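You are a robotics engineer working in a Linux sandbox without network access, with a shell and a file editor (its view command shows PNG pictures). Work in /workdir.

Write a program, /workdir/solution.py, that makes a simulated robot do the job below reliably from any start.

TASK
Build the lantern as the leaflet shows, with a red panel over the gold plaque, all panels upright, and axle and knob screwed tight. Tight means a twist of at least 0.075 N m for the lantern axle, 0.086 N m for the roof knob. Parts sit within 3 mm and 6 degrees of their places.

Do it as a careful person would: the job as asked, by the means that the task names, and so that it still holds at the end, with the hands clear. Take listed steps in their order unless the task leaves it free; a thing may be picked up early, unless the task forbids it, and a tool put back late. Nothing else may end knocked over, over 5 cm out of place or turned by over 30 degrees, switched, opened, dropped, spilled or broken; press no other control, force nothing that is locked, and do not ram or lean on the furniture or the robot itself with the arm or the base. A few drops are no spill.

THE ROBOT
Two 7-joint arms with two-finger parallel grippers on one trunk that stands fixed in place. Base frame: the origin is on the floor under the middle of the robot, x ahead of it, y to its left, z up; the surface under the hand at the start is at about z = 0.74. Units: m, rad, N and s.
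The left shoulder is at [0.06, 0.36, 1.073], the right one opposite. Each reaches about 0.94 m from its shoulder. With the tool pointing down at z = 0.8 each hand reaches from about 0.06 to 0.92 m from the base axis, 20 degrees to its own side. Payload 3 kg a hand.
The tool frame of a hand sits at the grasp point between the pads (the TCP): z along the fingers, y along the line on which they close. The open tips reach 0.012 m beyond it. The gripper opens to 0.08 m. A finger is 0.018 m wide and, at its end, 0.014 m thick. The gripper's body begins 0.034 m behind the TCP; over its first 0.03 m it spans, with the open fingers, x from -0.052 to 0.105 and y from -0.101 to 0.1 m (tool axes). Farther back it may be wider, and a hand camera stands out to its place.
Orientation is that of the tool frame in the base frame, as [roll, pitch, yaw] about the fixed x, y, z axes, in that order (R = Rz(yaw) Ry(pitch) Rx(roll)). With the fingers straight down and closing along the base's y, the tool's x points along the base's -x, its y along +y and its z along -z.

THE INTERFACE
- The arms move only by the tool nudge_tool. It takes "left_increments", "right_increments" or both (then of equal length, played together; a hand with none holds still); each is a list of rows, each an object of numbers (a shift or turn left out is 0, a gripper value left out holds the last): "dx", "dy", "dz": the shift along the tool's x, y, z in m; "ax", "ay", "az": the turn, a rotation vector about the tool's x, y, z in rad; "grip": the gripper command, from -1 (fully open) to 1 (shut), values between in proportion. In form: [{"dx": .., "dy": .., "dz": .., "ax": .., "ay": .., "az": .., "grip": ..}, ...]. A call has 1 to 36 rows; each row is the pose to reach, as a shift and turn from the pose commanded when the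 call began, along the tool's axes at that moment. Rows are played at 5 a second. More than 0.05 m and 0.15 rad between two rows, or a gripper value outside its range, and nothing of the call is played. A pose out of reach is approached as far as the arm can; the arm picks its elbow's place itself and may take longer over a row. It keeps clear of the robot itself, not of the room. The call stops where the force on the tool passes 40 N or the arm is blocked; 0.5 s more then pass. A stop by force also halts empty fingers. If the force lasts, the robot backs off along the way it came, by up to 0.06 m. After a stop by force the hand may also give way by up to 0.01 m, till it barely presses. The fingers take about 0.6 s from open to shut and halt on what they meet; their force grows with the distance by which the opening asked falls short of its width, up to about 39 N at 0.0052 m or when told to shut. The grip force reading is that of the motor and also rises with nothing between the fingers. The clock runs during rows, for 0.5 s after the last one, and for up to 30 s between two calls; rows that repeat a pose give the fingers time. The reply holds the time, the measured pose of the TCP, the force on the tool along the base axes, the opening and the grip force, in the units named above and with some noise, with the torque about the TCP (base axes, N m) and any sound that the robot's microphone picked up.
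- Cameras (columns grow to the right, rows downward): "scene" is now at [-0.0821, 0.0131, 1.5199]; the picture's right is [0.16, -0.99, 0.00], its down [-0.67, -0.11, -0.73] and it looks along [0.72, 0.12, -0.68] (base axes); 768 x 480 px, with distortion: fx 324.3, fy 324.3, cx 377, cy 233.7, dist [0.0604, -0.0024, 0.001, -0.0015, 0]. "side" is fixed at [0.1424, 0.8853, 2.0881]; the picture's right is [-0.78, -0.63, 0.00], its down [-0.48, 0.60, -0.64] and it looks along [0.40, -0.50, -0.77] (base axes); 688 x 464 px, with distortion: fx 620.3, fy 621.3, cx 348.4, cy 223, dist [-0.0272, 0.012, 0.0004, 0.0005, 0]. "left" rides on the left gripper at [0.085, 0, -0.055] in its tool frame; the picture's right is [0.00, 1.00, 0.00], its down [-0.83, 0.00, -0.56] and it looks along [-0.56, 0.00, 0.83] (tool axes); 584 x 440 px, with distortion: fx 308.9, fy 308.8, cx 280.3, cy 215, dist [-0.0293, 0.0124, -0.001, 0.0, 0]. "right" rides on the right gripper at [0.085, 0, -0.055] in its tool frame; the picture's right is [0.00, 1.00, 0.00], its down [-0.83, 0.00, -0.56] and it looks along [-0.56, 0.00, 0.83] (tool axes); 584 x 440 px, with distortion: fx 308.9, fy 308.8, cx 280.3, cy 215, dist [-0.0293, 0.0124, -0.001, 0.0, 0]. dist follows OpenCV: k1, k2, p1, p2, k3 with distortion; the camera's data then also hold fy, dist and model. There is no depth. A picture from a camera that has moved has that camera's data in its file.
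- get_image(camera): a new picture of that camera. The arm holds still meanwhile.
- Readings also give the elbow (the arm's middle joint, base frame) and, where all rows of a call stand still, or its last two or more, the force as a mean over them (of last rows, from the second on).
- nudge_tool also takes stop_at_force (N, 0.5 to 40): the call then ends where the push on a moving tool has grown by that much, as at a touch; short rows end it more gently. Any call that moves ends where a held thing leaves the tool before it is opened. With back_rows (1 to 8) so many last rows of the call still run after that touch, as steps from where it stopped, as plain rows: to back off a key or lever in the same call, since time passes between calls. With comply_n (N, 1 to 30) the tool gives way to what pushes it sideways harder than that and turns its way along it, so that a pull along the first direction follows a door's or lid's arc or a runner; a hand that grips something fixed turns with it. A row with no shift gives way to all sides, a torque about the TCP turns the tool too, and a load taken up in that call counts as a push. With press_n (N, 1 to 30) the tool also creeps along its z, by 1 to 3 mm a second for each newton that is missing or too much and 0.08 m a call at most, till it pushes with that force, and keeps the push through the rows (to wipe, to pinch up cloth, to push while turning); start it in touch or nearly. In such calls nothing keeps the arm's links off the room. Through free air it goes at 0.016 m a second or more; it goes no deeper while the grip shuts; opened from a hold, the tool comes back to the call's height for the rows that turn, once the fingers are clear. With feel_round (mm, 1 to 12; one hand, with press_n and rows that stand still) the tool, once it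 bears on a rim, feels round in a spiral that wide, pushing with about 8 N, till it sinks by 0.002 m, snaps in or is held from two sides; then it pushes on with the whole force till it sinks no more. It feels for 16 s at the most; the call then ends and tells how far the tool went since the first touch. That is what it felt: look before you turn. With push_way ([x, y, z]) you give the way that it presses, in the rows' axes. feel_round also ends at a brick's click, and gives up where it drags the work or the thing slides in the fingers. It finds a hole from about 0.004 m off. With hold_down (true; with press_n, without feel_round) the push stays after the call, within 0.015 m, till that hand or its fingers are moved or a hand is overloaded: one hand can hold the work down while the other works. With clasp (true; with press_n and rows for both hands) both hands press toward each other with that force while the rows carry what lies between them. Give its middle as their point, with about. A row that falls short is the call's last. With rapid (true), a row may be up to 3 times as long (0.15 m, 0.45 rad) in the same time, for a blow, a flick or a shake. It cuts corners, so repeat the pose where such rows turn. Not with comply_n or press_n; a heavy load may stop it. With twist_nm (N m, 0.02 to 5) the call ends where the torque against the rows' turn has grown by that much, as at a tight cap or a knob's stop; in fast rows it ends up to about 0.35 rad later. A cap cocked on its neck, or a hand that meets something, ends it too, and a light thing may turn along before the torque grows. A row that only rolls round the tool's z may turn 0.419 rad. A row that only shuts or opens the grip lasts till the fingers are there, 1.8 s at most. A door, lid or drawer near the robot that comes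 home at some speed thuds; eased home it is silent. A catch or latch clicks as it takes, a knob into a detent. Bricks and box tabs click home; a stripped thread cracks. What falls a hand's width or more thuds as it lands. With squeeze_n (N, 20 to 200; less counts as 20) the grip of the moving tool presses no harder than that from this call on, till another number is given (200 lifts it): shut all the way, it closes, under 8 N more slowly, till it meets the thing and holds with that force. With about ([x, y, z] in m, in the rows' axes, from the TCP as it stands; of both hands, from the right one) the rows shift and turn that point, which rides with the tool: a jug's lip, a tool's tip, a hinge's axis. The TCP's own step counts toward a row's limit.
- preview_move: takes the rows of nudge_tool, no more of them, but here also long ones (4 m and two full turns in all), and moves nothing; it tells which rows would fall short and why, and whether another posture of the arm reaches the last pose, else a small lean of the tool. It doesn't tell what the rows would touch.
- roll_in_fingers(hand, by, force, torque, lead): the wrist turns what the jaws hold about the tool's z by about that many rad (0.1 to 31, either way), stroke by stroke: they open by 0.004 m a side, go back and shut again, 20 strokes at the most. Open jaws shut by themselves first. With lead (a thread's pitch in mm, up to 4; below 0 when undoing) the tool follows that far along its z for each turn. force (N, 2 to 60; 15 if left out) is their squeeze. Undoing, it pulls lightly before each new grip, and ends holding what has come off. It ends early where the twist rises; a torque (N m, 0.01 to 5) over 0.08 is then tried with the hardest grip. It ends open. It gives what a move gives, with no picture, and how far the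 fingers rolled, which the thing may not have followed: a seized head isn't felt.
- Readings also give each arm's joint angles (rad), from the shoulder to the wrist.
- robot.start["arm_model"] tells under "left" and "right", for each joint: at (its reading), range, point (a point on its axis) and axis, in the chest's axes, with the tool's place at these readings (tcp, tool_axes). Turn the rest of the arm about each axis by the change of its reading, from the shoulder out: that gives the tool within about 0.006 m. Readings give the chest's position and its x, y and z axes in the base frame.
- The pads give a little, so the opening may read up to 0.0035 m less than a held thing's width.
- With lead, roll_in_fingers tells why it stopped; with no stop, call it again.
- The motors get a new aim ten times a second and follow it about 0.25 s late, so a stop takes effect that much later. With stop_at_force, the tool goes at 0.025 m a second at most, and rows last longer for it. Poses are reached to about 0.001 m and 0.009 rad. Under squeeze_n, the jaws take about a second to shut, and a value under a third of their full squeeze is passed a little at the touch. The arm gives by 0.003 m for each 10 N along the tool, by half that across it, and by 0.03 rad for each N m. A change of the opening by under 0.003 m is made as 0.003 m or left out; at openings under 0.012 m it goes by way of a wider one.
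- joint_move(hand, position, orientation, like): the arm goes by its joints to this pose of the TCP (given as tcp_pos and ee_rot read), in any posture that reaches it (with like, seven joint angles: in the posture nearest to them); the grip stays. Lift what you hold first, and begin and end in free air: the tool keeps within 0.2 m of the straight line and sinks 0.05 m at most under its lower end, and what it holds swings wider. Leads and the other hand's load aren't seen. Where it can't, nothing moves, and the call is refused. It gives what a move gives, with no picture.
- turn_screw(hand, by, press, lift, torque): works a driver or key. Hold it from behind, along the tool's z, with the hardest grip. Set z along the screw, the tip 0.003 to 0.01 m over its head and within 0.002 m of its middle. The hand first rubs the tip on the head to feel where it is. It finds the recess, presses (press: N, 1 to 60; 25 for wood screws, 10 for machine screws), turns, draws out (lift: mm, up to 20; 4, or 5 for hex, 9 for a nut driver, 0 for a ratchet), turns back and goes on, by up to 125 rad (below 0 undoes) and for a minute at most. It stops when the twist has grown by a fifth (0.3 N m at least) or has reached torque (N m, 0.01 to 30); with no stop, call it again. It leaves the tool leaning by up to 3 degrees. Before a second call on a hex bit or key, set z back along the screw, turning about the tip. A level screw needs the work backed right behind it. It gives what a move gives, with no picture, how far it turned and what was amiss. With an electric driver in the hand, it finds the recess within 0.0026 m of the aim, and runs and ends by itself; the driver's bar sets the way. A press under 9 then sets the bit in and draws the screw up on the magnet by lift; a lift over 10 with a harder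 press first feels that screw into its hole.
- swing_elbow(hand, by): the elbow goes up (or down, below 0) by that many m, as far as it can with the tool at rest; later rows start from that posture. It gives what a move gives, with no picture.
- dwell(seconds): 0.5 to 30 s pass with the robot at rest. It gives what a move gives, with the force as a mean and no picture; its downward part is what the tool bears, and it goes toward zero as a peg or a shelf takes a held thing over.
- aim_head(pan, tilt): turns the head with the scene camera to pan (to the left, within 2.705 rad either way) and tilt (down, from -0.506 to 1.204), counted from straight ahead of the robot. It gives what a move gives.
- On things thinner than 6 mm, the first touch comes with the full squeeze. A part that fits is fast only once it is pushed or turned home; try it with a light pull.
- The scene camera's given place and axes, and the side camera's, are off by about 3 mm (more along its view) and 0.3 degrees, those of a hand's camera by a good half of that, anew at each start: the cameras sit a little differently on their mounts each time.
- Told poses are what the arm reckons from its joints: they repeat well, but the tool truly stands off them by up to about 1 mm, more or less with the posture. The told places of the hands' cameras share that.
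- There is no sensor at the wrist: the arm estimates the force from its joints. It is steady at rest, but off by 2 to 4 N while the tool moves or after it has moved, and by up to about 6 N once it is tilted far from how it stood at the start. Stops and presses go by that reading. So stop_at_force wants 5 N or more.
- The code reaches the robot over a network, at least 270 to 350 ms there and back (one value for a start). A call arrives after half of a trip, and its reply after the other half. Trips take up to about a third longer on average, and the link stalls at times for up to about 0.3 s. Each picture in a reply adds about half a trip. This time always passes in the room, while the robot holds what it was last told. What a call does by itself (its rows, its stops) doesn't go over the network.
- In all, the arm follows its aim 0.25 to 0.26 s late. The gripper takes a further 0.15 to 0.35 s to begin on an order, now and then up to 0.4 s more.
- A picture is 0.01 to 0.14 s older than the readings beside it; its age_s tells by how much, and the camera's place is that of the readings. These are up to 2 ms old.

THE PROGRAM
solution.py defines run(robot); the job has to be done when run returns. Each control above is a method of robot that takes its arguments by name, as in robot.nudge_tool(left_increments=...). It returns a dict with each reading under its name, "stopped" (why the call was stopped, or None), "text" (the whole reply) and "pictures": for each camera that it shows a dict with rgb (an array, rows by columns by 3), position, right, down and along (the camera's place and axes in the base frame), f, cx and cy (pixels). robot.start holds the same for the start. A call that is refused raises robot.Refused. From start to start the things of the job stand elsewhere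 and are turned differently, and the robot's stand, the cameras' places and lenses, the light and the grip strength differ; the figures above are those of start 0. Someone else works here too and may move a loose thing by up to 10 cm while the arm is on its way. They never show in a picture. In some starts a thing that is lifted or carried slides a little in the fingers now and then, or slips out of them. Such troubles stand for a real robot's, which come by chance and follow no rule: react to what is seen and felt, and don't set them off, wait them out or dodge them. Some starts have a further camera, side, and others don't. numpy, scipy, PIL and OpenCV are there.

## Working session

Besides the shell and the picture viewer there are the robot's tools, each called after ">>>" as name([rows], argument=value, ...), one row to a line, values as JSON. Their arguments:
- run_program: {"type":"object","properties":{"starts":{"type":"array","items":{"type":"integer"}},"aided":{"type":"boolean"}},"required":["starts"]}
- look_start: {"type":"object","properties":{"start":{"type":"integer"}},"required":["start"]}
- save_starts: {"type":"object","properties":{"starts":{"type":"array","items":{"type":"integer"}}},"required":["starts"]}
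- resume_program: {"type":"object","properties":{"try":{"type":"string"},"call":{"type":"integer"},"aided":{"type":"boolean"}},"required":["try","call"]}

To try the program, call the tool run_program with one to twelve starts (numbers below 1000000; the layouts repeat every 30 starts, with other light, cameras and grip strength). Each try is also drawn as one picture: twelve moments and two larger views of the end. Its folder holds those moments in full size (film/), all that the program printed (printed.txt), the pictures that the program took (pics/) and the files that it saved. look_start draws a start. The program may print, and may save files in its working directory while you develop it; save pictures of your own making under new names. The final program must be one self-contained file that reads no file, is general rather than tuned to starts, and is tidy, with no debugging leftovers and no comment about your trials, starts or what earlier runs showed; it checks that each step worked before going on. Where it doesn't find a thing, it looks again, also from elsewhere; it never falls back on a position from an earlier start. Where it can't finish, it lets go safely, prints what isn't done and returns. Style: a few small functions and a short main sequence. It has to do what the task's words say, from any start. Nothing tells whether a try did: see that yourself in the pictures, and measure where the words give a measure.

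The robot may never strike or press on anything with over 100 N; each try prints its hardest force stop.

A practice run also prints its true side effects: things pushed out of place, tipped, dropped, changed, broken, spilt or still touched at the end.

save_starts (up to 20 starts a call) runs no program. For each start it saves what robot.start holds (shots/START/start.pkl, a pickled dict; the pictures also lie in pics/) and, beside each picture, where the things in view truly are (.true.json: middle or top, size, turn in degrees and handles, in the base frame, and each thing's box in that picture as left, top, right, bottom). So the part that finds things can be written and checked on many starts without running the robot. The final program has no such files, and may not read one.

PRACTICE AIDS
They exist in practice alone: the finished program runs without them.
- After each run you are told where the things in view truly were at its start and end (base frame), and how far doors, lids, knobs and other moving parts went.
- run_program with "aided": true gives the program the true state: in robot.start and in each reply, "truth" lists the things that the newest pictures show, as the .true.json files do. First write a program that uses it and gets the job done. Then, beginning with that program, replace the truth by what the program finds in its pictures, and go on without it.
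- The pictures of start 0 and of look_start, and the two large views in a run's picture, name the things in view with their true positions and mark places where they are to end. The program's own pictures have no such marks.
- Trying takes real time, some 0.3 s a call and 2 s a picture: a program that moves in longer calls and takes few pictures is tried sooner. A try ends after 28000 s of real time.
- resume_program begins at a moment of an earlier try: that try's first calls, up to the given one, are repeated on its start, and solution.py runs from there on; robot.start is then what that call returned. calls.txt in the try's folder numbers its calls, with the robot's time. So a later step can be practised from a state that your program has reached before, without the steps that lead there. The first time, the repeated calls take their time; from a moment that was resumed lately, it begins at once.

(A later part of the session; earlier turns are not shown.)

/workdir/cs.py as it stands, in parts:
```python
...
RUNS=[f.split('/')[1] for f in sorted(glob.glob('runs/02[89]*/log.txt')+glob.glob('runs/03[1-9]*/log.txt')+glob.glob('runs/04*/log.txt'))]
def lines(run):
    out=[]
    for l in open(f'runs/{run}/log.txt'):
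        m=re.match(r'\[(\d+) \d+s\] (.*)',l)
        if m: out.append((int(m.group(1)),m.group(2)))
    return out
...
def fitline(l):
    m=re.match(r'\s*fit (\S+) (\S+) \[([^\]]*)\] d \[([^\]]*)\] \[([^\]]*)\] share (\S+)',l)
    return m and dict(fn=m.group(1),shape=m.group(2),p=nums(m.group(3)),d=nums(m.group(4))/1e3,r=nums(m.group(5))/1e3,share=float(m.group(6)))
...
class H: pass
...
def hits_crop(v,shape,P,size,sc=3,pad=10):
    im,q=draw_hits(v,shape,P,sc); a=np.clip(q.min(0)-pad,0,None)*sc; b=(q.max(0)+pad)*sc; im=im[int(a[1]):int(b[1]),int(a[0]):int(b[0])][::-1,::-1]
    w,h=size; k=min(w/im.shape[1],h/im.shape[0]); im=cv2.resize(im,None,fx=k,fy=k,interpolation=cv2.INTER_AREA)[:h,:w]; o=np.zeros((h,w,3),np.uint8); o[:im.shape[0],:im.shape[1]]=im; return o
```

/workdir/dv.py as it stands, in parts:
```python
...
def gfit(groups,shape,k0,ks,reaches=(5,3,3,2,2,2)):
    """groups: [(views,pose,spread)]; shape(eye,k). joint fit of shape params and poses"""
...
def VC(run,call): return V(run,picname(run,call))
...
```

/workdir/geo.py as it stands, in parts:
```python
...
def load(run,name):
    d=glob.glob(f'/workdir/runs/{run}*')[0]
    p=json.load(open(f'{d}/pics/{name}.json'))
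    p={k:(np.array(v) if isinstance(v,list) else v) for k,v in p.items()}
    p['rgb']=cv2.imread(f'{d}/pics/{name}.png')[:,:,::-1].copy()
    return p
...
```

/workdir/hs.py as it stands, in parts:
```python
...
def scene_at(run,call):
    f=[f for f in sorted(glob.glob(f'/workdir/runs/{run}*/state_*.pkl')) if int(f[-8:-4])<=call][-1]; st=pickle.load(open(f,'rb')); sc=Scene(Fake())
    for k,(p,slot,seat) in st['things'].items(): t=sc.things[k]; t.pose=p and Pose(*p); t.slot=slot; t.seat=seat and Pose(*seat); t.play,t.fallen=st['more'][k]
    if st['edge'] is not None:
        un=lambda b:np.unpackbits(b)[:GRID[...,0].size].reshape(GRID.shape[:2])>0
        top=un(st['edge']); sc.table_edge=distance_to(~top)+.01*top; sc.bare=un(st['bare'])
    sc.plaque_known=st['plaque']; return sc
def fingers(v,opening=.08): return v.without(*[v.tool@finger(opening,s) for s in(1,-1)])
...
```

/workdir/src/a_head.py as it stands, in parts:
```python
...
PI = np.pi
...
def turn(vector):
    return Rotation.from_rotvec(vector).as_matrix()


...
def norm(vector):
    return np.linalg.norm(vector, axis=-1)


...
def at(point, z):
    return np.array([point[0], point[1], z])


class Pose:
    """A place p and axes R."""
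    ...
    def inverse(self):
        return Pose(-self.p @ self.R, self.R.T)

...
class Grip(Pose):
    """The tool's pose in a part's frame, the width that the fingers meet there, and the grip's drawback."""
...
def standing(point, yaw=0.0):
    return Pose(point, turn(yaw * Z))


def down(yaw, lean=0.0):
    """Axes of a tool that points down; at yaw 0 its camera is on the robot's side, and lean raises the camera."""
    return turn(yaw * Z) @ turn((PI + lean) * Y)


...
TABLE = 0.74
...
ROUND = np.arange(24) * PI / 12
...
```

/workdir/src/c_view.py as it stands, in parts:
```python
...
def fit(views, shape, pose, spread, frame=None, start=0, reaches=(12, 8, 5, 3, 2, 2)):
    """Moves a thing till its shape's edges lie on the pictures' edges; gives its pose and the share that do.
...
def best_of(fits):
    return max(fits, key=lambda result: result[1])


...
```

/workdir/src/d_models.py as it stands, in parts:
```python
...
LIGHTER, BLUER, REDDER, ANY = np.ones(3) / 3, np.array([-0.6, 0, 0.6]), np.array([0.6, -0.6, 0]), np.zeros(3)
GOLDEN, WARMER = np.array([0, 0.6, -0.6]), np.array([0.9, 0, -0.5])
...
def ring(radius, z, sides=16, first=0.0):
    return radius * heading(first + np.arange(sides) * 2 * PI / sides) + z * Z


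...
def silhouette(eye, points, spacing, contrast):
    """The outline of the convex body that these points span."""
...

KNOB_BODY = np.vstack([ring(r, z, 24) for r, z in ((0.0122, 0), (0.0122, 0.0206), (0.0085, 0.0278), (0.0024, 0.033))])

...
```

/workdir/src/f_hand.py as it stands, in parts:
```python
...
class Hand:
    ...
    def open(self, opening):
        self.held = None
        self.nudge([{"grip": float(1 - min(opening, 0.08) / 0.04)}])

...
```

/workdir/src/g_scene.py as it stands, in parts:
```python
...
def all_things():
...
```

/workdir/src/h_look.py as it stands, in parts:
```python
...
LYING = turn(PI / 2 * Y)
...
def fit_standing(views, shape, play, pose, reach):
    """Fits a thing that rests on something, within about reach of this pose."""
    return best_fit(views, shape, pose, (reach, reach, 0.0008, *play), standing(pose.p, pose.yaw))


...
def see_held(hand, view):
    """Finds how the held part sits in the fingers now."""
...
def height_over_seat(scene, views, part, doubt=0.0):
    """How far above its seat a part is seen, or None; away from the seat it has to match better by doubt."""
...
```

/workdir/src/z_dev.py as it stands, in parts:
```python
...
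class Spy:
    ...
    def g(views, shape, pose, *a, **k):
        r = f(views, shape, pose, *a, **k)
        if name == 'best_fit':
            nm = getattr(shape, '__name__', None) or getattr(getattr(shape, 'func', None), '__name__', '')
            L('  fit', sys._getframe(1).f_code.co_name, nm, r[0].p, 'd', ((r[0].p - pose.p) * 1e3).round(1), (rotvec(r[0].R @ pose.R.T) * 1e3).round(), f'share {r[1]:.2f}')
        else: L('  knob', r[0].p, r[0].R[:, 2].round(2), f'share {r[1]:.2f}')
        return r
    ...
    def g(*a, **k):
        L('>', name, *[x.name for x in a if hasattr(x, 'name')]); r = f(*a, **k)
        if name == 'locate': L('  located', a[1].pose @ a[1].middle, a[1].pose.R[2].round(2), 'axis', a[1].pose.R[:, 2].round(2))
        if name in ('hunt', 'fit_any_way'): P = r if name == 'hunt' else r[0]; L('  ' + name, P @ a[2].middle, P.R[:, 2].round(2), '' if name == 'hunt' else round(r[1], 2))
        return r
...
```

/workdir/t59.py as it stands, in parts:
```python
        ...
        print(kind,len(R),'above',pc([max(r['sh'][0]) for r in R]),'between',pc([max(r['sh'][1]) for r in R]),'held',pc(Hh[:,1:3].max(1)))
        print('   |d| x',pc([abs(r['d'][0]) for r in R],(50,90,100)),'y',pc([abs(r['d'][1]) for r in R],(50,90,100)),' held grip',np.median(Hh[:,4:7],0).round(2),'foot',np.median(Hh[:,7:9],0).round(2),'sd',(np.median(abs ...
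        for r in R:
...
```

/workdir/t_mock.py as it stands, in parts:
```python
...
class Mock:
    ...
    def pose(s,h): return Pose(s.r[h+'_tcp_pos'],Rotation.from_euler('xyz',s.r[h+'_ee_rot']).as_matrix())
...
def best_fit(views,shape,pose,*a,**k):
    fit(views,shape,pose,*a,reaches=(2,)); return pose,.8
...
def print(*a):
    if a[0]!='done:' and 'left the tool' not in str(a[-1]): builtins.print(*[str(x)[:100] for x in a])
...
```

```bash
cd /workdir && cat > t66.py <<'E'
# knob: height over seat, held, standing; with the new edges.  Also calibrates the knob's outline
from cs import *
knob=all_things()['knob']; G=[]
for run in RUNS:
    L=lines(run); pics=[c for c,l in L if l.startswith('pic')]; done=set()
    for c,l in L:
        f=fitline(l)
        if not f or f['shape']!='knob_shape' or (c,f['fn']) in done: continue
        done.add((c,f['fn']))
        same=[g for k,m in L if k==c for g in [fitline(m)] if g and g['fn']==f['fn'] and g['shape']=='knob_shape']; b=max(same,key=lambda g:g['share'])
        if f['fn']=='height_over_seat':
            sc=scene_at(run,c); part=sc.things['knob']; part.seat=standing((0,0,.194)); sc.base.pose=standing(at(same[0]['p']-same[0]['d'],TABLE))
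            vs=[fingers(VC(run,k),.05) for k in [k for k in pics if k<=c][-2:]]
            h=height_over_seat(sc,vs,part); s=fit(vs,part.shape,part.pose,[1e-5]*6,reaches=(2,))[1]
            print(run[4:],c,'seat  old z %.1f share %.2f  new %.1f share %.2f'%(1e3*(b['p'][2]-.934),b['share'],1e3*h,s))
            G.append((vs,part.pose,(.002,.002,.003,.004,.004,0)))
        elif f['fn'] in('see_held','fit_standing'):
            v=VC(run,c); up=abs(b['p'][2]-TABLE)<.002 or f['fn']=='see_held' and abs(v.tool.p[2]-b['p'][2]-.016)<.003 and norm((v.tool.p-b['p'])[:2])<.004
            if not up: continue
            v=fingers(v,.025 if f['fn']=='see_held' else .043)
            P,s=best_fit([v],knob.shape,standing(b['p']),(.002,.002,.0008,.004,.004,0))
            print(run[4:],c,f['fn'],'old %.2f new %.2f'%(b['share'],s),((P.p-b['p'])@v.tool.R*1e3).round(1))
            if f['fn']=='fit_standing': G.append(([v],Pose(at(P.p,TABLE)),(.002,.002,.0003,.003,.003,0)))
def sh(eye,k): return silhouette(eye,np.vstack([ring(r,z,24) for r,z in((k[0],0),(k[1],k[2]),(k[3],.0278),(.0024,k[4]))]),.004,-GOLDEN)
gfit(G,sh,[.0122,.0122,.0206,.0085,.033],[.001]*5)
E
timeout 500 python t66.py; cat tmp/mock.txt
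```

```text
start102 149 see_held old 0.71 new 0.58 [2.6 0.4 2.8]
start90 43 see_held old 0.46 new 0.47 [-0.2 -0.3  0.9]
start106 330 fit_standing old 0.64 new 0.60 [ 0.7 -0.5  0. ]
start106 332 fit_standing old 0.61 new 0.60 [ 0.9 -0.4 -0.2]
start106 336 see_held old 0.56 new 0.79 [ 0.4 -0.5  0. ]
start106 344 seat  old z 8.6 share 0.67  new 8.7 share 0.62
start106 351 seat  old z 4.5 share 0.70  new 4.3 share 0.62
start106 358 seat  old z 1.2 share 0.72  new 1.1 share 0.69
start106 365 seat  old z 0.7 share 0.67  new 0.5 share 0.65
start109 357 see_held old 0.74 new 0.64 [2.9 0.3 3.2]
start109 365 fit_standing old 0.59 new 0.65 [ 1.3  0.2 -0. ]
start109 367 fit_standing old 0.62 new 0.64 [-0.   0.6  0.1]
start109 371 see_held old 0.58 new 0.77 [ 0.9  0.2 -0.1]
start109 379 seat  old z 6.4 share 0.75  new 6.8 share 0.62
start109 386 seat  old z 2.7 share 0.63  new 2.4 share 0.62
start109 394 seat  old z 0.2 share 0.60  new -0.5 share 0.56
start109 401 seat  old z -0.7 share 0.62  new -1.4 share 0.59
start132 26 see_held old 0.52 new 0.50 [-0.1  0.3  0.7]
start91 30 see_held old 0.70 new 0.45 [0.  1.2 0.1]
start162 734 fit_standing old 0.58 new 0.69 [ 0.9 -0.3  0.1]
start162 736 fit_standing old 0.81 new 0.79 [ 0.9 -0.3 -0.1]
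start162 740 see_held old 0.68 new 0.77 [ 0.7 -0.4 -0.1]
start162 742 see_held old 0.59 new 0.67 [0.4 0.  0.2]
start162 754 seat  old z 7.9 share 0.64  new 8.1 share 0.61
start162 761 seat  old z 4.2 share 0.69  new 4.4 share 0.56
start162 768 seat  old z 4.6 share 0.70  new 3.9 share 0.55
start162 775 seat  old z 4.8 share 0.63  new 4.1 share 0.51
start162 782 seat  old z 4.2 share 0.66  new 4.0 share 0.46
start162 789 seat  old z 3.7 share 0.57  new 3.9 share 0.56
start162 796 seat  old z 4.3 share 0.63  new 4.1 share 0.59
start162 803 seat  old z 4.4 share 0.62  new 4.2 share 0.62
start162 810 seat  old z 4.6 share 0.67  new 4.2 share 0.70
start162 817 seat  old z 3.9 share 0.64  new 4.2 share 0.70
start162 850 seat  old z 5.1 share 0.67  new 4.9 share 0.57
start162 857 seat  old z 4.6 share 0.64  new 3.9 share 0.56
start162 864 seat  old z 3.9 share 0.67  new 3.9 share 0.58
start162 871 seat  old z 4.0 share 0.59  new 3.5 share 0.56
start162 878 seat  old z 4.3 share 0.69  new 4.5 share 0.56
start162 885 seat  old z 4.4 share 0.63  new 4.0 share 0.52
start162 892 seat  old z 3.8 share 0.70  new 3.9 share 0.53
start162 899 seat  old z 4.4 share 0.61  new 3.7 share 0.45
start162 906 seat  old z 3.9 share 0.66  new 3.9 share 0.61
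start162 913 seat  old z 4.5 share 0.65  new 4.3 share 0.62
start162 946 seat  old z 5.2 share 0.68  new 4.5 share 0.53
start162 953 seat  old z 3.5 share 0.64  new 4.3 share 0.57
start162 960 seat  old z 4.0 share 0.58  new 4.0 share 0.54
start162 967 seat  old z 4.1 share 0.72  new 4.2 share 0.57
start162 974 seat  old z 4.0 share 0.52  new 3.4 share 0.56
start162 981 seat  old z 3.7 share 0.56  new 3.6 share 0.50
start162 988 seat  old z 4.7 share 0.59  new 4.3 share 0.55
start162 995 seat  old z 4.1 share 0.56  new 4.0 share 0.58
start162 1002 seat  old z 4.3 share 0.60  new 3.8 share 0.57
start162 1009 seat  old z 3.6 share 0.58  new 3.7 share 0.46
start162 1042 seat  old z 5.0 share 0.66  new 4.6 share 0.59
start162 1049 seat  old z 4.3 share 0.61  new 3.7 share 0.53
start162 1056 seat  old z 4.5 share 0.61  new 3.8 share 0.55
start162 1063 seat  old z 4.2 share 0.60  new 4.0 share 0.55
start162 1070 seat  old z 3.8 share 0.59  new 4.4 share 0.56
start162 1077 seat  old z 3.9 share 0.61  new 3.4 share 0.56
start162 1084 seat  old z 4.0 share 0.59  new 3.6 share 0.54
start162 1091 seat  old z 4.5 share 0.62  new 3.8 share 0.50
start162 1098 seat  old z 5.3 share 0.56  new 3.9 share 0.57
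start162 1105 seat  old z 4.5 share 0.60  new 3.9 share 0.59
start162 1140 seat  old z 5.2 share 0.54  new 4.8 share 0.55
start162 1147 seat  old z 4.7 share 0.64  new 4.4 share 0.55
start162 1154 seat  old z 4.4 share 0.55  new 4.4 share 0.53
start162 1161 seat  old z 4.1 share 0.60  new 4.3 share 0.53
start162 1168 seat  old z 4.9 share 0.65  new 4.4 share 0.49
start162 1175 seat  old z 3.3 share 0.58  new 3.8 share 0.54
start162 1182 seat  old z 3.8 share 0.60  new 4.1 share 0.56
start162 1189 seat  old z 3.5 share 0.59  new 3.5 share 0.54
start162 1196 seat  old z 4.5 share 0.60  new 4.4 share 0.52
start162 1203 seat  old z 5.1 share 0.54  new 4.1 share 0.51
start162 1236 seat  old z 5.4 share 0.64  new 5.1 share 0.53
start162 1243 seat  old z 4.8 share 0.65  new 4.0 share 0.56
start162 1250 seat  old z 4.0 share 0.56  new 4.3 share 0.67
start162 1257 seat  old z 4.0 share 0.64  new 4.3 share 0.62
start162 1264 seat  old z 4.2 share 0.57  new 4.9 share 0.55
start162 1271 seat  old z 4.8 share 0.67  new 5.0 share 0.55
start162 1278 seat  old z 3.7 share 0.67  new 4.3 share 0.59
start162 1285 seat  old z 4.4 share 0.58  new 4.5 share 0.54
start162 1292 seat  old z 4.0 share 0.64  new 3.8 share 0.61
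start162 1299 seat  old z 3.8 share 0.64  new 4.1 share 0.63
start162 1332 seat  old z 4.5 share 0.55  new 4.3 share 0.52
start162 1339 seat  old z 4.3 share 0.69  new 4.2 share 0.62
start162 1346 seat  old z 3.8 share 0.67  new 4.2 share 0.54
start162 1353 seat  old z 4.5 share 0.64  new 4.1 share 0.48
start162 1360 seat  old z 4.0 share 0.66  new 4.4 share 0.56
start162 1367 seat  old z 3.7 share 0.76  new 3.5 share 0.65
start162 1374 seat  old z 3.5 share 0.72  new 3.8 share 0.61
start162 1381 seat  old z 4.6 share 0.59  new 4.5 share 0.51
start162 1388 seat  old z 3.7 share 0.64  new 3.8 share 0.59
start162 1395 seat  old z 3.8 share 0.62  new 3.6 share 0.53
start162 1428 seat  old z 5.4 share 0.65  new 4.7 share 0.55
start162 1435 seat  old z 4.6 share 0.66  new 4.1 share 0.60
start162 1442 seat  old z 4.6 share 0.58  new 4.0 share 0.56
start162 1449 seat  old z 4.3 share 0.66  new 3.9 share 0.58
start162 1456 seat  old z 4.5 share 0.63  new 3.8 share 0.56
start162 1463 seat  old z 4.1 share 0.66  new 3.6 share 0.59
start162 1470 seat  old z 3.8 share 0.65  new 4.1 share 0.57
start162 1477 seat  old z 4.9 share 0.62  new 3.8 share 0.55
start162 1484 seat  old z 4.4 share 0.62  new 3.5 share 0.59
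start162 1491 seat  old z 3.7 share 0.62  new 3.9 share 0.52
start185 63 see_held old 0.78 new 0.77 [2.9 0.3 2.9]
start194 381 see_held old 0.52 new 0.45 [-0.2  0.4  1.1]
start194 388 fit_standing old 0.50 new 0.42 [0.7 0.5 0. ]
start194 390 fit_standing old 0.60 new 0.56 [ 0.7  0.3 -0.2]
start194 395 see_held old 0.55 new 0.67 [ 0.4  0.2 -0.1]
start194 403 seat  old z 7.4 share 0.58  new 7.9 share 0.52
start194 410 seat  old z 3.0 share 0.67  new 3.4 share 0.68
start194 417 seat  old z 0.4 share 0.57  new 0.0 share 0.57
start194 424 seat  old z -0.7 share 0.63  new -0.8 share 0.59
k [0.0128 0.012  0.0216 0.008  0.0332] sd mm [0.0419 0.0507 0.1497 0.0932 0.1152] share 0.6
/workdir/src/f_hand.py:111: UserWarning: Gimbal lock detected. Setting third angle to zero since it is not possible to uniquely determine all angles.
  stopped = self.nudge(rows, **options)
/workdir/src/f_hand.py:174: UserWarning: Gimbal lock detected. Setting third angle to zero since it is not possible to uniquely determine all angles.
  self.nudge([{"grip": float(1 - min(opening, 0.08) / 0.04)}])
```

```bash
cd /workdir && cat > t67.py <<'E'
from cs import *
knob=all_things()['knob']; ims=[]
for run,c,kind in (('029_start106',330,0),('029_start106',332,0),('029_start106',336,1),('029_start109',365,0),('029_start109',371,1),('033_start194',388,0),('033_start194',390,0),('033_start194',395,1),('032_start162',734,0),('032_start162',736,0),('032_start162',740,1),('033_start194',424,2)):
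    b=max([g for k,m in lines(run) if k==c for g in [fitline(m)] if g and g['shape']=='knob_shape'],key=lambda g:g['share'])
    v=fingers(VC(run,c),(.043,.025,.05)[kind]); P,s=best_fit([v],knob.shape,standing(b['p']),(.002,.002,.0008,.004,.004,0))
    ims.append(hits_crop(v,knob.shape,P,(330,330),5,14))
cv2.imwrite('tmp/a.png',np.vstack([np.hstack(ims[k:k+4]) for k in(0,4,8)])[...,::-1])
E
python t67.py; cat tmp/mock.txt | tail -40
```

```text
/workdir/src/f_hand.py:111: UserWarning: Gimbal lock detected. Setting third angle to zero since it is not possible to uniquely determine all angles.
  stopped = self.nudge(rows, **options)
/workdir/src/f_hand.py:174: UserWarning: Gimbal lock detected. Setting third angle to zero since it is not possible to uniquely determine all angles.
  self.nudge([{"grip": float(1 - min(opening, 0.08) / 0.04)}])
```

View /workdir/tmp/a.png

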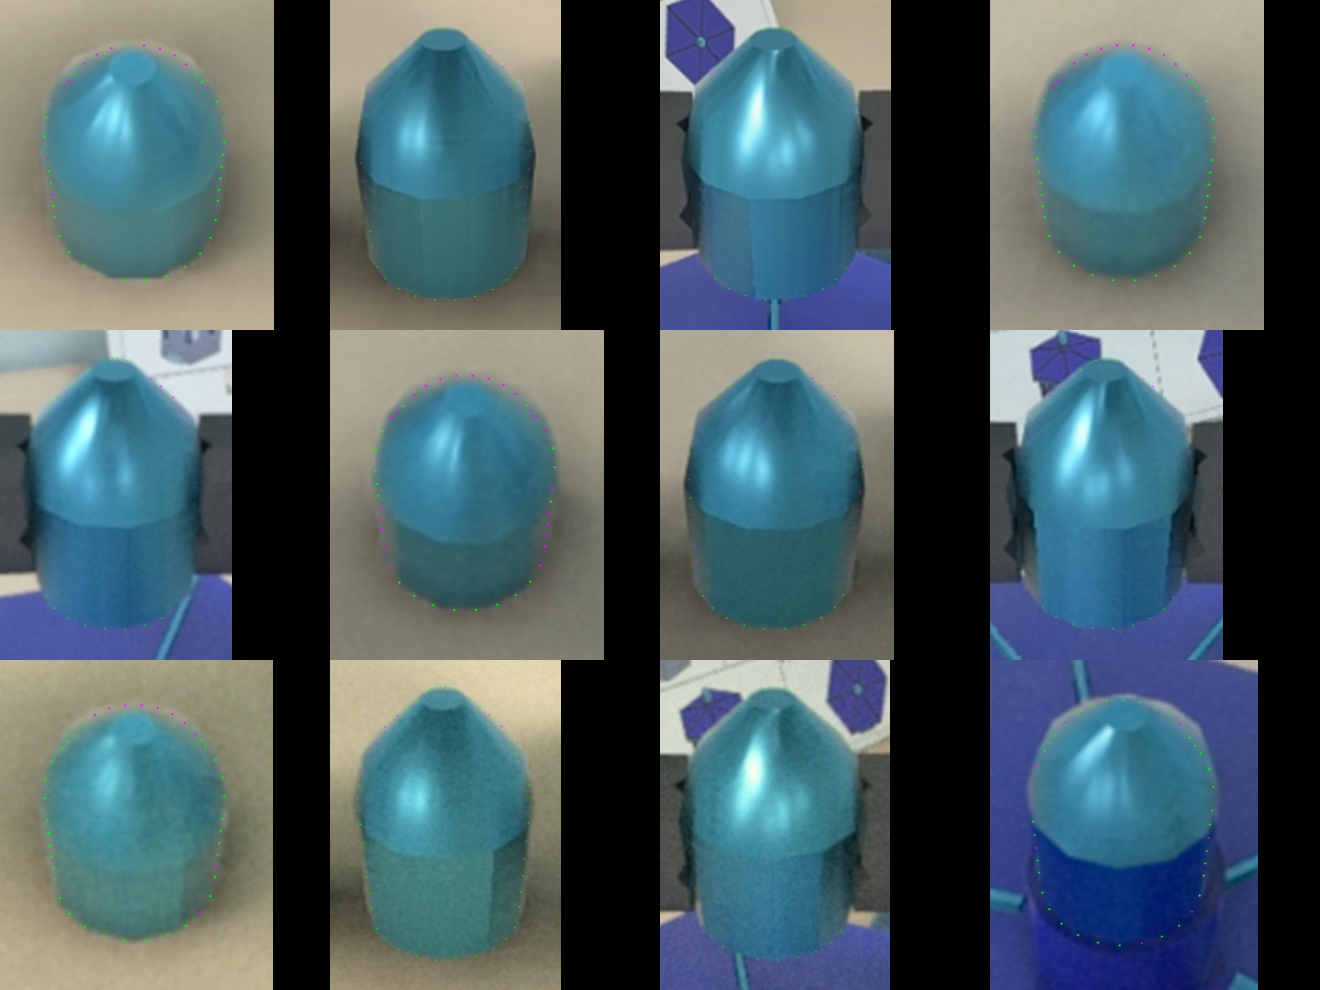

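```bash
cd /workdir && sed -i 's/((0.0122, 0), (0.0122, 0.0206), (0.0085, 0.0278), (0.0024, 0.033))/((0.0127, 0), (0.0123, 0.0212), (0.008, 0.0278), (0.0024, 0.0332))/' src/d_models.py && python build.py dev && head -20 dv.py && timeout 500 python t66.py | grep -v "start162 \(7[89]\|[89]..\|1...\)"; cat tmp/mock.txt
```

```text
1784 lines
import pickle,glob,json,re,sys,time
for f in sorted(glob.glob('/workdir/src/[a-y]_*.py')): exec(compile(open(f).read(),f,'exec'))
from geo import load
np.set_printoptions(precision=4,suppress=True,linewidth=160)
def truth(s):
    seen={}
    for f in sorted(glob.glob(f'/workdir/shots/{s%30}/pics/*.true.json')):
        for t in json.load(open(f))['things']: seen[(t['name'],tuple(t['centre']))]=t
    return lambda n:[t for t in seen.values() if n in t['name']]
def draw(v,rgb,samples,sc=2,col=(0,255,0),im=None,g=0.7):
    if im is None: im=cv2.resize((255*(rgb[:,:,::-1]/255.)**g).astype(np.uint8),None,fx=sc,fy=sc,interpolation=cv2.INTER_CUBIC)
    for q,s in zip(v.project(samples[0]),samples[3]):
        if s: cv2.circle(im,(int((q[0]+.5)*sc*16-8),int((q[1]+.5)*sc*16-8)),16,col,-1,cv2.LINE_AA,4)
    return im
import functools
@functools.cache
def cal(run,hand): return camera_error(load(run,'000_'+hand)) if hand in('left','right') else np.zeros(3)
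def V(run,name):
    p=load(run,name); v=View(p,cal(run,name.split('_')[1])); v.rgb=p['rgb']; return v
def crop(v,samples,sc=3,pad=15,size=None,g=0.7):
start102 149 see_held old 0.71 new 0.88 [2.5 0.4 2.7]
start90 43 see_held old 0.46 new 0.33 [-0.3 -0.6  1.2]
start106 330 fit_standing old 0.64 new 0.71 [ 0.2 -0.5  0.1]
start106 332 fit_standing old 0.61 new 0.58 [-0.2 -0.4  0.4]
start106 336 see_held old 0.56 new 0.79 [-0.5 -0.6  0.5]
start106 344 seat  old z 8.6 share 0.67  new 8.4 share 0.71
start106 351 seat  old z 4.5 share 0.70  new 4.5 share 0.67
start106 358 seat  old z 1.2 share 0.72  new 1.4 share 0.70
start106 365 seat  old z 0.7 share 0.67  new 0.6 share 0.68
start109 357 see_held old 0.74 new 0.91 [2.8 0.3 3. ]
start109 365 fit_standing old 0.59 new 0.68 [0.7 0.4 0.1]
start109 367 fit_standing old 0.62 new 0.59 [-0.6  0.4  0.1]
start109 371 see_held old 0.58 new 0.67 [-0.1  0.2  0.5]
start109 379 seat  old z 6.4 share 0.75  new 6.6 share 0.72
start109 386 seat  old z 2.7 share 0.63  new 2.8 share 0.63
start109 394 seat  old z 0.2 share 0.60  new 0.1 share 0.54
start109 401 seat  old z -0.7 share 0.62  new -1.0 share 0.60
start132 26 see_held old 0.52 new 0.37 [-0.2  0.1  0.9]
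start91 30 see_held old 0.70 new 0.34 [-0.   0.9  0.4]
start162 734 fit_standing old 0.58 new 0.61 [ 0.5 -0.2  0.1]
start162 736 fit_standing old 0.81 new 0.72 [ 0.1 -0.4  0.2]
start162 740 see_held old 0.68 new 0.75 [-0.3 -0.5  0.5]
start162 742 see_held old 0.59 new 0.61 [0.2 0.4 0.6]
start162 754 seat  old z 7.9 share 0.64  new 7.6 share 0.62
start162 761 seat  old z 4.2 share 0.69  new 4.9 share 0.66
start162 768 seat  old z 4.6 share 0.70  new 4.8 share 0.65
start162 775 seat  old z 4.8 share 0.63  new 4.8 share 0.63
start185 63 see_held old 0.78 new 0.85 [2.6 0.2 2.8]
start194 381 see_held old 0.52 new 0.36 [-0.3  0.6  1.4]
start194 388 fit_standing old 0.50 new 0.44 [ 0.2  0.4 -0. ]
start194 390 fit_standing old 0.60 new 0.59 [-0.3  0.3  0.3]
start194 395 see_held old 0.55 new 0.82 [-0.8  0.2  0.6]
start194 403 seat  old z 7.4 share 0.58  new 7.3 share 0.53
start194 410 seat  old z 3.0 share 0.67  new 3.8 share 0.59
start194 417 seat  old z 0.4 share 0.57  new 0.2 share 0.55
start194 424 seat  old z -0.7 share 0.63  new -0.7 share 0.57
k [0.0129 0.0119 0.0219 0.0076 0.033 ] sd mm [0.0416 0.0517 0.1395 0.0934 0.1099] share 0.64
/workdir/src/f_hand.py:111: UserWarning: Gimbal lock detected. Setting third angle to zero since it is not possible to uniquely determine all angles.
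  stopped = self.nudge(rows, **options)
/workdir/src/f_hand.py:174: UserWarning: Gimbal lock detected. Setting third angle to zero since it is not possible to uniquely determine all angles.
  self.nudge([{"grip": float(1 - min(opening, 0.08) / 0.04)}])
```

```bash
cd /workdir && sed -n 20,60p dv.py; cat > t68.py <<'E'
from cs import *
knob=all_things()['knob']
GR=knob.grips[:1]+knob.lying_grips+[Grip((-0.004,0,0.013),down(yaw,lean),knob.width) for yaw,lean in((PI,1.03),(0,-0.73))]
for run in RUNS:
    L=lines(run); done=set()
    for c,l in L:
        f=fitline(l)
        if not f or f['shape']!='knob_shape' or (c,f['fn']) in done or f['fn'] not in('see_held','fit_standing'): continue
        done.add((c,f['fn'])); v=VC(run,c)
        b=max([g for k,m in L if k==c for g in [fitline(m)] if g and g['fn']==f['fn'] and g['shape']=='knob_shape'],key=lambda g:g['share'])
        if f['fn']=='see_held':
            g=min(GR,key=lambda g:norm((v.tool@g.inverse()).p-(b['p']-b['d'])))
            h=H(); h.held=knob; h.pose=v.tool; h.hold=g.inverse(); knob.least=0; see_held(h,v); s=fit([v],knob.shape,h.pose@h.hold,[1e-5]*6,reaches=(2,))[1]
            print(run[4:],c,'held grip',GR.index(g),'old %.2f new %.2f'%(b['share'],s),'old',((v.tool.inverse()@b['p']-g.inverse().p)*1e3).round(1),'new',((h.hold.p-g.inverse().p)*1e3).round(1))
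        elif b['p'][2]>TABLE+.008:
            v=fingers(v,.043); P,s=best_of(fit_standing([v],knob.shape,knob.play,Pose(b['p'],turn(a*Z)@LYING),.002) for a in ROUND)
            print(run[4:],c,'lying old %.2f new %.2f'%(b['share'],s),((P.p-b['p'])@v.tool.R*1e3).round(1))
E
timeout 550 python t68.py; cat tmp/mock.txt
```

```text
def crop(v,samples,sc=3,pad=15,size=None,g=0.7):
    im=draw(v,v.rgb,samples,sc,g=g); q=v.project(samples[0]); a=np.clip(q.min(0)-pad,0,None)*sc; b=(q.max(0)+pad)*sc
    im=im[int(a[1]):int(b[1]),int(a[0]):int(b[0])][::-1,::-1]
    if size:
        k=size/max(im.shape[:2]); im=cv2.resize(im,None,fx=k,fy=k,interpolation=cv2.INTER_AREA)[:size,:size]; o=np.zeros((size,size,3),np.uint8); o[:im.shape[0],:im.shape[1]]=im; return o
    return im
def sheet(ims,cols,f='/workdir/tmp/a.png'):
    ims=list(ims)
    while len(ims)%cols: ims.append(ims[0]*0)
    cv2.imwrite(f,np.vstack([np.hstack(ims[i:i+cols]) for i in range(0,len(ims),cols)]))
def samples(shape,pose,v):
    pts=np.concatenate([e[0] for e in shape(pose.inverse()@v.camera.p)]); return pose@pts
def draw(v,rgb,pts,sc=2,col=(0,255,0),im=None,g=0.7):
    if im is None: im=cv2.resize((255*(rgb[:,:,::-1]/255.)**g).astype(np.uint8),None,fx=sc,fy=sc,interpolation=cv2.INTER_CUBIC)
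    for q in v.project(pts): cv2.circle(im,(int((q[0]+.5)*sc*16-8),int((q[1]+.5)*sc*16-8)),18,col,-1,cv2.LINE_AA,4)
    return im
def crop(v,pts,sc=3,pad=15,size=None,g=0.7):
    im=draw(v,v.rgb,pts,sc,g=g); q=v.project(pts); a=np.clip(q.min(0)-pad,0,None)*sc; b=(q.max(0)+pad)*sc
    im=im[int(a[1]):int(b[1]),int(a[0]):int(b[0])][::-1,::-1]
    if size:
        w,h=(size,size) if np.isscalar(size) else size
        k=min(w/im.shape[1],h/im.shape[0]); im=cv2.resize(im,None,fx=k,fy=k,interpolation=cv2.INTER_AREA)[:h,:w]; o=np.zeros((h,w,3),np.uint8); o[:im.shape[0],:im.shape[1]]=im; return o
    return im
def V(run,name):
    p=load(run,name); h=name.split('_')[1]
    has=glob.glob(f'/workdir/runs/{run}*/pics/000_left.png')
    v=View(p,cal(run if has else '010',h)); v.rgb=p['rgb']; v.tool=View(p).camera@MOUNT.inverse(); return v
def tilt_of(P): return rotvec(P.R)
def gfit(groups,shape,k0,ks,reaches=(5,3,3,2,2,2)):
    """groups: [(views,pose,spread)]; shape(eye,k). joint fit of shape params and poses"""
    k0=np.array(k0,float); ks=np.array(ks,float); n=len(k0); N=n+6*len(groups); x=np.zeros(N)
    def P(i,x):
        _,pose,sp=groups[i]; y=x[n+6*i:n+6*i+6]*np.array(sp); return Pose(pose.p+y[:3],turn(y[3:])@pose.R)
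    for reach in reaches:
        J=[];G=[];W=[]
        for i,(views,_,_) in enumerate(groups):
            now=P(i,x)
            for v in views:
                eye=now.inverse()@v.camera.p
                def S(x): return list(map(np.concatenate,zip(*shape(eye,k0+x[:n]*ks))))
                pts,tg,c=S(x); nr,gap,w,seen=find_edges(v,now@pts,tg@now.R.T,c,reach); q=v.project(now@pts)
start102 49 lying old 0.73 new 0.50 [-0.4  0.8 -0.5]
start102 51 lying old 0.50 new 0.47 [-0.7  0.5 -0.8]
start102 54 held grip 10 old 0.38 new 0.31 old [-0.7 -0.3 -1.6] new [-1.1  0.  -1.3]
start102 90 lying old 0.58 new 0.60 [-1.3 -0.2 -0.3]
start102 92 lying old 0.57 new 0.40 [-1.3 -0.1 -0.2]
start102 95 held grip 5 old 0.65 new 0.53 old [-2.8 -0.4  1.4] new [-2.1 -0.   0.2]
start102 102 lying old 0.70 new 0.49 [-0.6  0.2 -0.7]
start102 104 lying old 0.51 new 0.28 [-0.9 -0.5 -0.8]
start102 108 held grip 10 old 0.44 new 0.39 old [-0.4 -0.1 -2.6] new [-0.8 -0.  -2.2]
start102 144 lying old 0.37 new 0.41 [-0.5 -3.5  0.1]
start102 146 lying old 0.59 new 0.70 [ 0.2  0.6 -0.7]
start102 149 held grip 9 old 0.71 new 0.63 old [-0.8 -0.4 -0.1] new [-0.2 -0.  -0.7]
start76 33 lying old 0.60 new 0.38 [-0.4  1.8  0. ]
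start76 35 lying old 0.63 new 0.74 [ 0.1 -1.3 -1.1]
start76 38 held grip 9 old 0.80 new 0.73 old [ 0.7 -0.7 -0.6] new [ 0.6 -0.1 -0.7]
start79 104 lying old 0.69 new 0.71 [ 0.4 -0.3 -0.1]
start79 106 lying old 0.59 new 0.62 [ 0.3 -0.3  0. ]
start79 110 held grip 5 old 0.63 new 0.52 old [-0.3  0.2  0.2] new [ 0.1 -0.1  0.2]
start79 118 lying old 0.51 new 0.54 [0.3 0.2 0. ]
start79 120 lying old 0.86 new 0.81 [ 1.5  0.6 -0.7]
start79 125 held grip 9 old 0.73 new 0.66 old [ 0.1  0.2 -0.9] new [-0.6 -0.2  0. ]
start90 23 lying old 0.71 new 0.58 [ 0.5  0.  -0.1]
start90 25 lying old 0.83 new 0.53 [ 0.2 -0.1 -0.2]
start90 30 held grip 5 old 0.58 new 0.58 old [-1.3  0.2 -0. ] new [-0.9 -0.1 -0.3]
start90 37 lying old 0.72 new 0.54 [-0.   0.5 -0. ]
start90 39 lying old 0.36 new 0.35 [-0.4 -0.4 -0.5]
start90 43 held grip 10 old 0.46 new 0.39 old [-0.2  0.2  0. ] new [ 0.1 -0.1 -0.2]
start106 316 lying old 0.53 new 0.46 [ 1.1 -1.3 -0.3]
start106 318 lying old 0.53 new 0.50 [ 0.3  2.7 -1.2]
start106 323 held grip 9 old 0.78 new 0.69 old [ 3.4  0.4 -3.5] new [ 3.3 -0.  -3. ]
start106 336 held grip 0 old 0.56 new 0.54 old [ 0.   0.5 -0. ] new [-0.6 -0.2  0.5]
start109 339 lying old 0.73 new 0.79 [ 0.   0.6 -0.2]
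start109 341 lying old 0.66 new 0.57 [0.1 1.1 0. ]
start109 345 held grip 5 old 0.72 new 0.76 old [-1.2 -0.2  0.6] new [-1.3 -0.   1. ]
start109 352 lying old 0.49 new 0.51 [ 0.3 -0.2 -0. ]
start109 354 lying old 0.75 new 0.65 [ 0.5 -0.7 -0. ]
start109 357 held grip 2 old 0.74 new 0.53 old [-0.  -0.2  0.8] new [-0.7  0.1 -0.9]
start109 371 held grip 0 old 0.58 new 0.52 old [-1.1 -0.2  1.6] new [-1.2  0.   2. ]
start120 21 lying old 0.86 new 0.81 [ 0.3  0.3 -0.1]
start120 23 lying old 0.56 new 0.47 [0.8 0.  0.2]
start120 27 held grip 1 old 0.49 new 0.51 old [-1.8 -0.6 -0.4] new [-0.8  0.1 -0.6]
start132 20 lying old 0.75 new 0.50 [-0.2  0.7 -0.3]
start132 22 lying old 0.60 new 0.41 [-0.9 -0.2 -1.1]
start132 26 held grip 10 old 0.52 new 0.37 old [-0.5 -0.4  0.2] new [-2.2 -0.   0.5]
start107 91 lying old 0.86 new 0.97 [-0.   1.   0.1]
start107 93 lying old 0.49 new 0.49 [ 0.6  0.9 -0.1]
start107 97 held grip 1 old 0.44 new 0.49 old [-2.6 -1.1  0.8] new [-0.8 -0.  -0.1]
start91 22 lying old 0.73 new 0.66 [-0.9  0.9 -1. ]
start91 24 lying old 0.57 new 0.38 [0.4 1.5 0.5]
start91 30 held grip 10 old 0.70 new 0.57 old [-1.  -1.   2.6] new [-0.5  0.1  1.8]
start150 22 lying old 0.79 new 0.86 [ 0.6 -0.6  0.1]
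start150 24 lying old 0.49 new 0.42 [ 0.1 -0.5  0.3]
start152 20 lying old 0.75 new 0.64 [-0.4 -0.8 -0.5]
start152 22 lying old 0.50 new 0.43 [-0.2 -1.6 -0.3]
start152 111 lying old 0.77 new 0.53 [ 0.7 -1.7  0.4]
start152 142 lying old 0.38 new 0.33 [-1.1 -1.1  0.1]
start152 144 lying old 0.06 new 0.09 [-0.2 -0.3 -0.1]
start152 179 lying old 0.42 new 0.34 [-1.1 -1.3  0.1]
start152 181 lying old 0.06 new 0.06 [-0.3 -0.4 -0.2]
start152 214 lying old 0.41 new 0.33 [-1.4 -1.3  0.1]
start152 216 lying old 0.06 new 0.07 [ 0.1 -0.1  0.1]
start152 249 lying old 0.42 new 0.33 [-1.4 -1.5  0.1]
start152 251 lying old 0.06 new 0.06 [-0.4  0.5 -0.3]
start152 284 lying old 0.42 new 0.31 [-1.1 -1.4  0.1]
start152 286 lying old 0.06 new 0.09 [-0.4 -0.5 -0.3]
start162 20 lying old 0.73 new 0.69 [-0.8  0.7 -0.9]
start162 22 lying old 0.51 new 0.53 [-0.5  0.  -0.4]
start162 61 lying old 0.53 new 0.59 [ 0.3 -0.1 -0. ]
start162 63 lying old 0.83 new 0.59 [-0.1  0.3  0.2]
start162 67 held grip 2 old 0.71 new 0.54 old [ 1.5  0.3 -0. ] new [-0.6  0.  -0.6]
start162 740 held grip 0 old 0.68 new 0.55 old [-0.6  0.3 -0. ] new [-0.8 -0.2  0.4]
start162 742 held grip 0 old 0.59 new 0.49 old [-0.3  0.1 -0.3] new [-0.8  0.1  0.4]
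start183 21 lying old 0.80 new 0.89 [0.1 0.1 0.1]
start183 23 lying old 0.54 new 0.57 [0.7 0.3 0.4]
start183 27 held grip 1 old 0.45 new 0.51 old [-0.9 -0.4  0.2] new [ 0.2 -0.   0.4]
start185 21 lying old 0.54 new 0.49 [ 0.6  1.2 -0.1]
start185 23 lying old 0.85 new 0.86 [ 0.8  1.9 -0.2]
start185 57 lying old 0.49 new 0.37 [-0.6 -0.1  0.2]
start185 59 lying old 0.78 new 0.70 [-0.3 -0.3  0.2]
start185 63 held grip 9 old 0.78 new 0.73 old [-0.9 -0.2  0.5] new [-0.2  0.1  0.1]
start189 33 lying old 0.85 new 0.80 [-0.2  0.4 -0.2]
start189 35 lying old 0.74 new 0.61 [-0.2  0.9 -0.5]
start189 39 held grip 5 old 0.03 new 0.00 old [ 8.8 -0.8  0.9] new [0. 0. 0.]
start194 33 lying old 0.85 new 0.65 [-0.5  1.3  0. ]
start194 35 lying old 0.77 new 0.45 [-0.4  0.9  0. ]
start194 39 held grip 5 old 0.67 new 0.55 old [-0.7 -0.3 -0.5] new [-0.8 -0.  -0.3]
start194 375 lying old 0.70 new 0.56 [0.1 1.7 0.2]
start194 377 lying old 0.50 new 0.34 [0.1 0.8 0.2]
start194 381 held grip 10 old 0.52 new 0.38 old [-0.1 -0.5 -0.2] new [ 0.1 -0.1 -0.1]
start194 395 held grip 0 old 0.55 new 0.55 old [-1.6 -0.4  0.6] new [-2.6 -0.2  1.3]
/workdir/src/f_hand.py:111: UserWarning: Gimbal lock detected. Setting third angle to zero since it is not possible to uniquely determine all angles.
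  stopped = self.nudge(rows, **options)
/workdir/src/f_hand.py:174: UserWarning: Gimbal lock detected. Setting third angle to zero since it is not possible to uniquely determine all angles.
  self.nudge([{"grip": float(1 - min(opening, 0.08) / 0.04)}])
```

```bash
cd /workdir && cat > t69.py <<'E'
from cs import *
knob=all_things()['knob']; ims=[]
for run,c in (('028_start102',49),('028_start102',104),('028_start76',33),('028_start90',25),('029_start106',318),('029_start132',20),('029_start132',22),('031_start91',24),('033_start194',33),('033_start194',35),('033_start194',375),('033_start194',377)):
    b=max([g for k,m in lines(run) if k==c for g in [fitline(m)] if g and g['shape']=='knob_shape'],key=lambda g:g['share'])
    v=fingers(VC(run,c),.043); P,s=best_of(fit_standing([v],knob.shape,knob.play,Pose(b['p'],turn(a*Z)@LYING),.002) for a in ROUND)
    ims.append(hits_crop(v,knob.shape,P,(330,330),3,14))
cv2.imwrite('tmp/a.png',np.vstack([np.hstack(ims[k:k+4]) for k in(0,4,8)]))
E
python t69.py; ps aux | grep t_mock | head -3; cat tmp/mock.txt | tail -40
```

```text
agent    14298  0.0  0.0   4320  2680 ?        S    23:10   0:00 grep t_mock
/workdir/src/f_hand.py:111: UserWarning: Gimbal lock detected. Setting third angle to zero since it is not possible to uniquely determine all angles.
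  stopped = self.nudge(rows, **options)
/workdir/src/f_hand.py:174: UserWarning: Gimbal lock detected. Setting third angle to zero since it is not possible to uniquely determine all angles.
  self.nudge([{"grip": float(1 - min(opening, 0.08) / 0.04)}])
```

View /workdir/tmp/a.png

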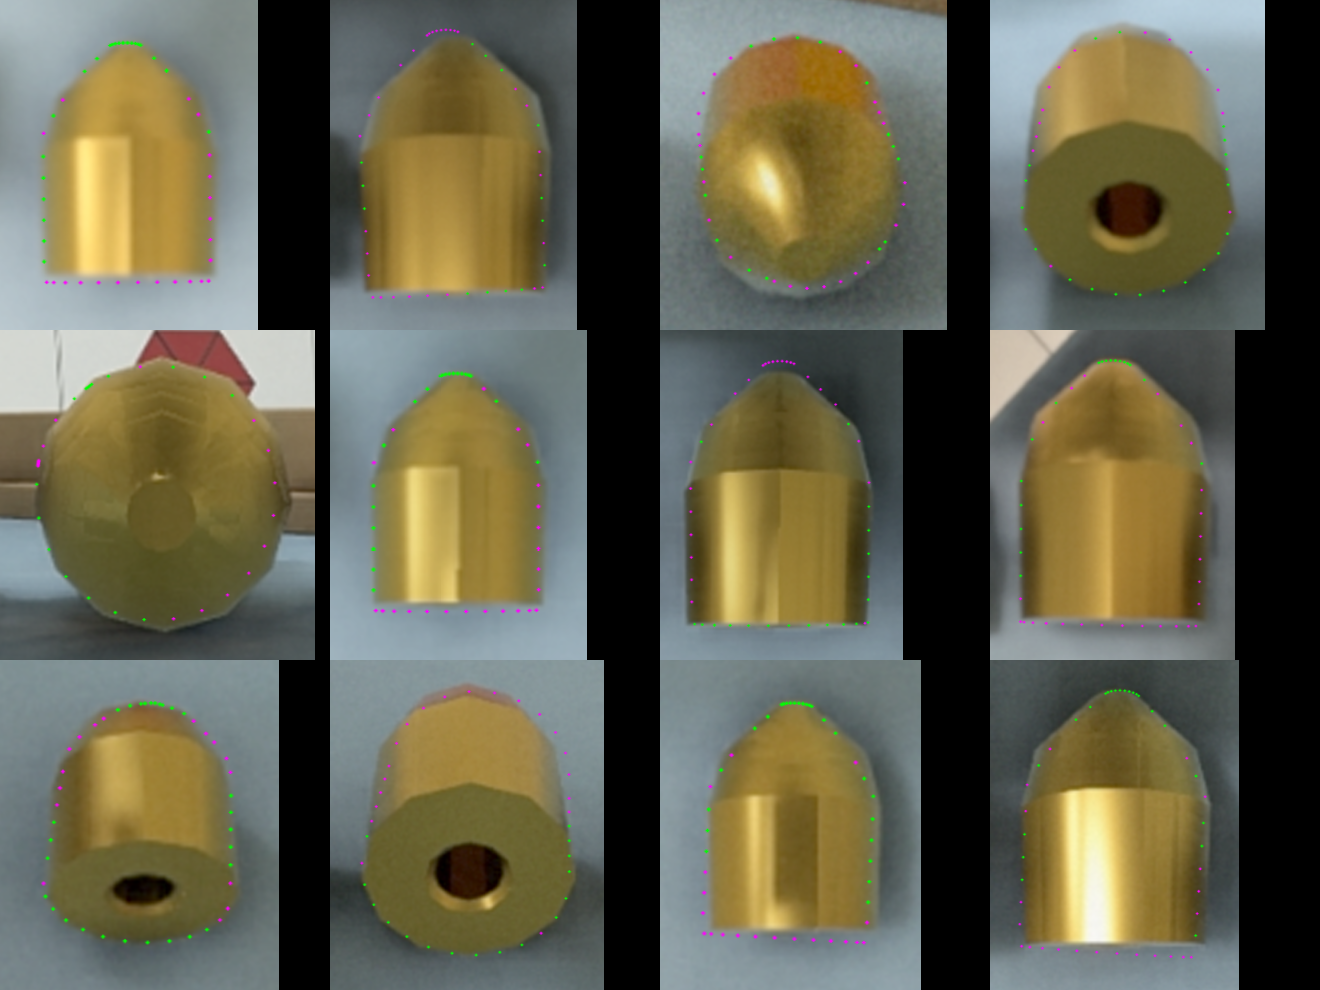

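```bash
cd /workdir && cat > t70.py <<'E'
from cs import *
import os
knob=all_things()['knob']
if os.path.exists('tmp/knobG.pkl'): S=pickle.load(open('tmp/knobG.pkl','rb'))
else:
  S=[]
  for run in RUNS:
    L=lines(run); done=set(); pics=[c for c,l in L if l.startswith('pic')]
    for c,l in L:
        f=fitline(l)
        if not f or f['shape']!='knob_shape' or (c,f['fn']) in done: continue
        done.add((c,f['fn'])); v=VC(run,c)
        b=max([g for k,m in L if k==c for g in [fitline(m)] if g and g['fn']==f['fn'] and g['shape']=='knob_shape'],key=lambda g:g['share'])
        if b['share']<.45 or '162' in run and c>770: continue
        if f['fn']=='height_over_seat': S.append((run,[k for k in pics if k<=c][-2:],.05,standing(b['p']),(.002,.002,.003,.004,.004,0),'seat'))
        elif f['fn']=='fit_standing' and b['p'][2]>TABLE+.008:
            P,s=best_of(fit_standing([fingers(v,.043)],knob.shape,knob.play,Pose(b['p'],turn(a*Z)@LYING),.002) for a in ROUND)
            S.append((run,[c],.043,Pose(at(P.p,TABLE+.0125),P.R),(.002,.002,.0003,.003,.003,.05),'lying'))
        elif f['fn']=='fit_standing': S.append((run,[c],.043,standing(at(b['p'],TABLE)),(.002,.002,.0003,.003,.003,0),'stand'))
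        elif f['fn']=='see_held' and abs(v.tool.R[2,2])>.999 and norm((v.tool.p-b['p'])[:2])<.004: S.append((run,[c],.025,standing(b['p']),(.001,.001,.001,.003,.003,0),'held'))
  S=[(a,b,c,(P.p,P.R),d,e) for a,b,c,P,d,e in S]; pickle.dump(S,open('tmp/knobG.pkl','wb'))
G=[([fingers(VC(run,k),o) for k in cs_],Pose(*P),sp) for run,cs_,o,P,sp,kind in S]; K=np.array([s[-1] for s in S])
def mk(con): return lambda eye,k: silhouette(eye,np.vstack([ring(r,z,24) for r,z in((k[0],0),(k[1],k[2]),(k[3],k[4]),(k[5],k[6]))]),.004,con)
k0=[.0127,.0125,.018,.0112,.0232,.0024,.032]
if __name__=='__main__':
  for con in (-GOLDEN,ANY):
    r=gfit(G,mk(con),k0,[.001]*7)
E
timeout 550 python t70.py; sed -n 60,80p dv.py
```

```text
k [0.0126 0.0128 0.0177 0.0109 0.0239 0.0031 0.0322] sd mm [0.0567 0.0627 0.3813 0.1628 0.2555 0.1661 0.1228] share 0.63
k [0.0127 0.0129 0.0178 0.0115 0.0237 0.0031 0.0321] sd mm [0.0495 0.0539 0.3986 0.1009 0.1932 0.1615 0.1172] share 0.76
                pts,tg,c=S(x); nr,gap,w,seen=find_edges(v,now@pts,tg@now.R.T,c,reach); q=v.project(now@pts)
                j=np.zeros((len(pts),N))
                for a in list(range(n))+list(range(n+6*i,n+6*i+6)):
                    y=x.copy(); y[a]+=1e-3; p2=S(y)[0] if a<n else pts
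                    if p2.shape==pts.shape: j[:,a]=((v.project(P(i,y)@p2)-q)*nr).sum(1)*1e3
                J.append(j);G.append(gap);W.append(w)
        J=np.vstack(J);G=np.concatenate(G);W=np.concatenate(W); st=np.zeros(N)
        for sc in (.6,.4,.25,.2):
            t=W/(1+((G-J@st)/(sc*reach))**2)**2/2; H=(J.T*t)@J+np.eye(N); st=np.linalg.solve(H,(J.T*t)@G-x)
        x=x+st
    print('k',k0+x[:n]*ks,'sd mm',np.sqrt(np.diag(np.linalg.inv(H)))[:n]*ks*1e3,'share',round(W[abs(G)<1.2].sum()/len(W),2))
    return k0+x[:n]*ks,[P(i,x) for i in range(len(groups))]
MOUNT = Pose((0.085, 0, -0.0555), turn((-0.4675, -0.4675, 1.5202)))
def camera_error(picture):
    view = View(picture); tool = view.camera @ MOUNT.inverse()
    found, _ = best_fit([view], pads_shape, tool, [0.003] * 3 + [0] * 3, tool)
    return (tool.p - found.p) @ view.camera.R
def picname(run,call):
    run=glob.glob(f'/workdir/runs/{run}*')[0]
    calls=[int(re.match(r'\[(\d+)',l).group(1)) for l in open(f'{run}/log.txt') if ' pic ' in l]
    fs=sorted((f.split('/')[-1][:-4] for f in glob.glob(f'{run}/pics/*.png') if '/000_' not in f),key=lambda f:int(f.split('_')[0]))
```

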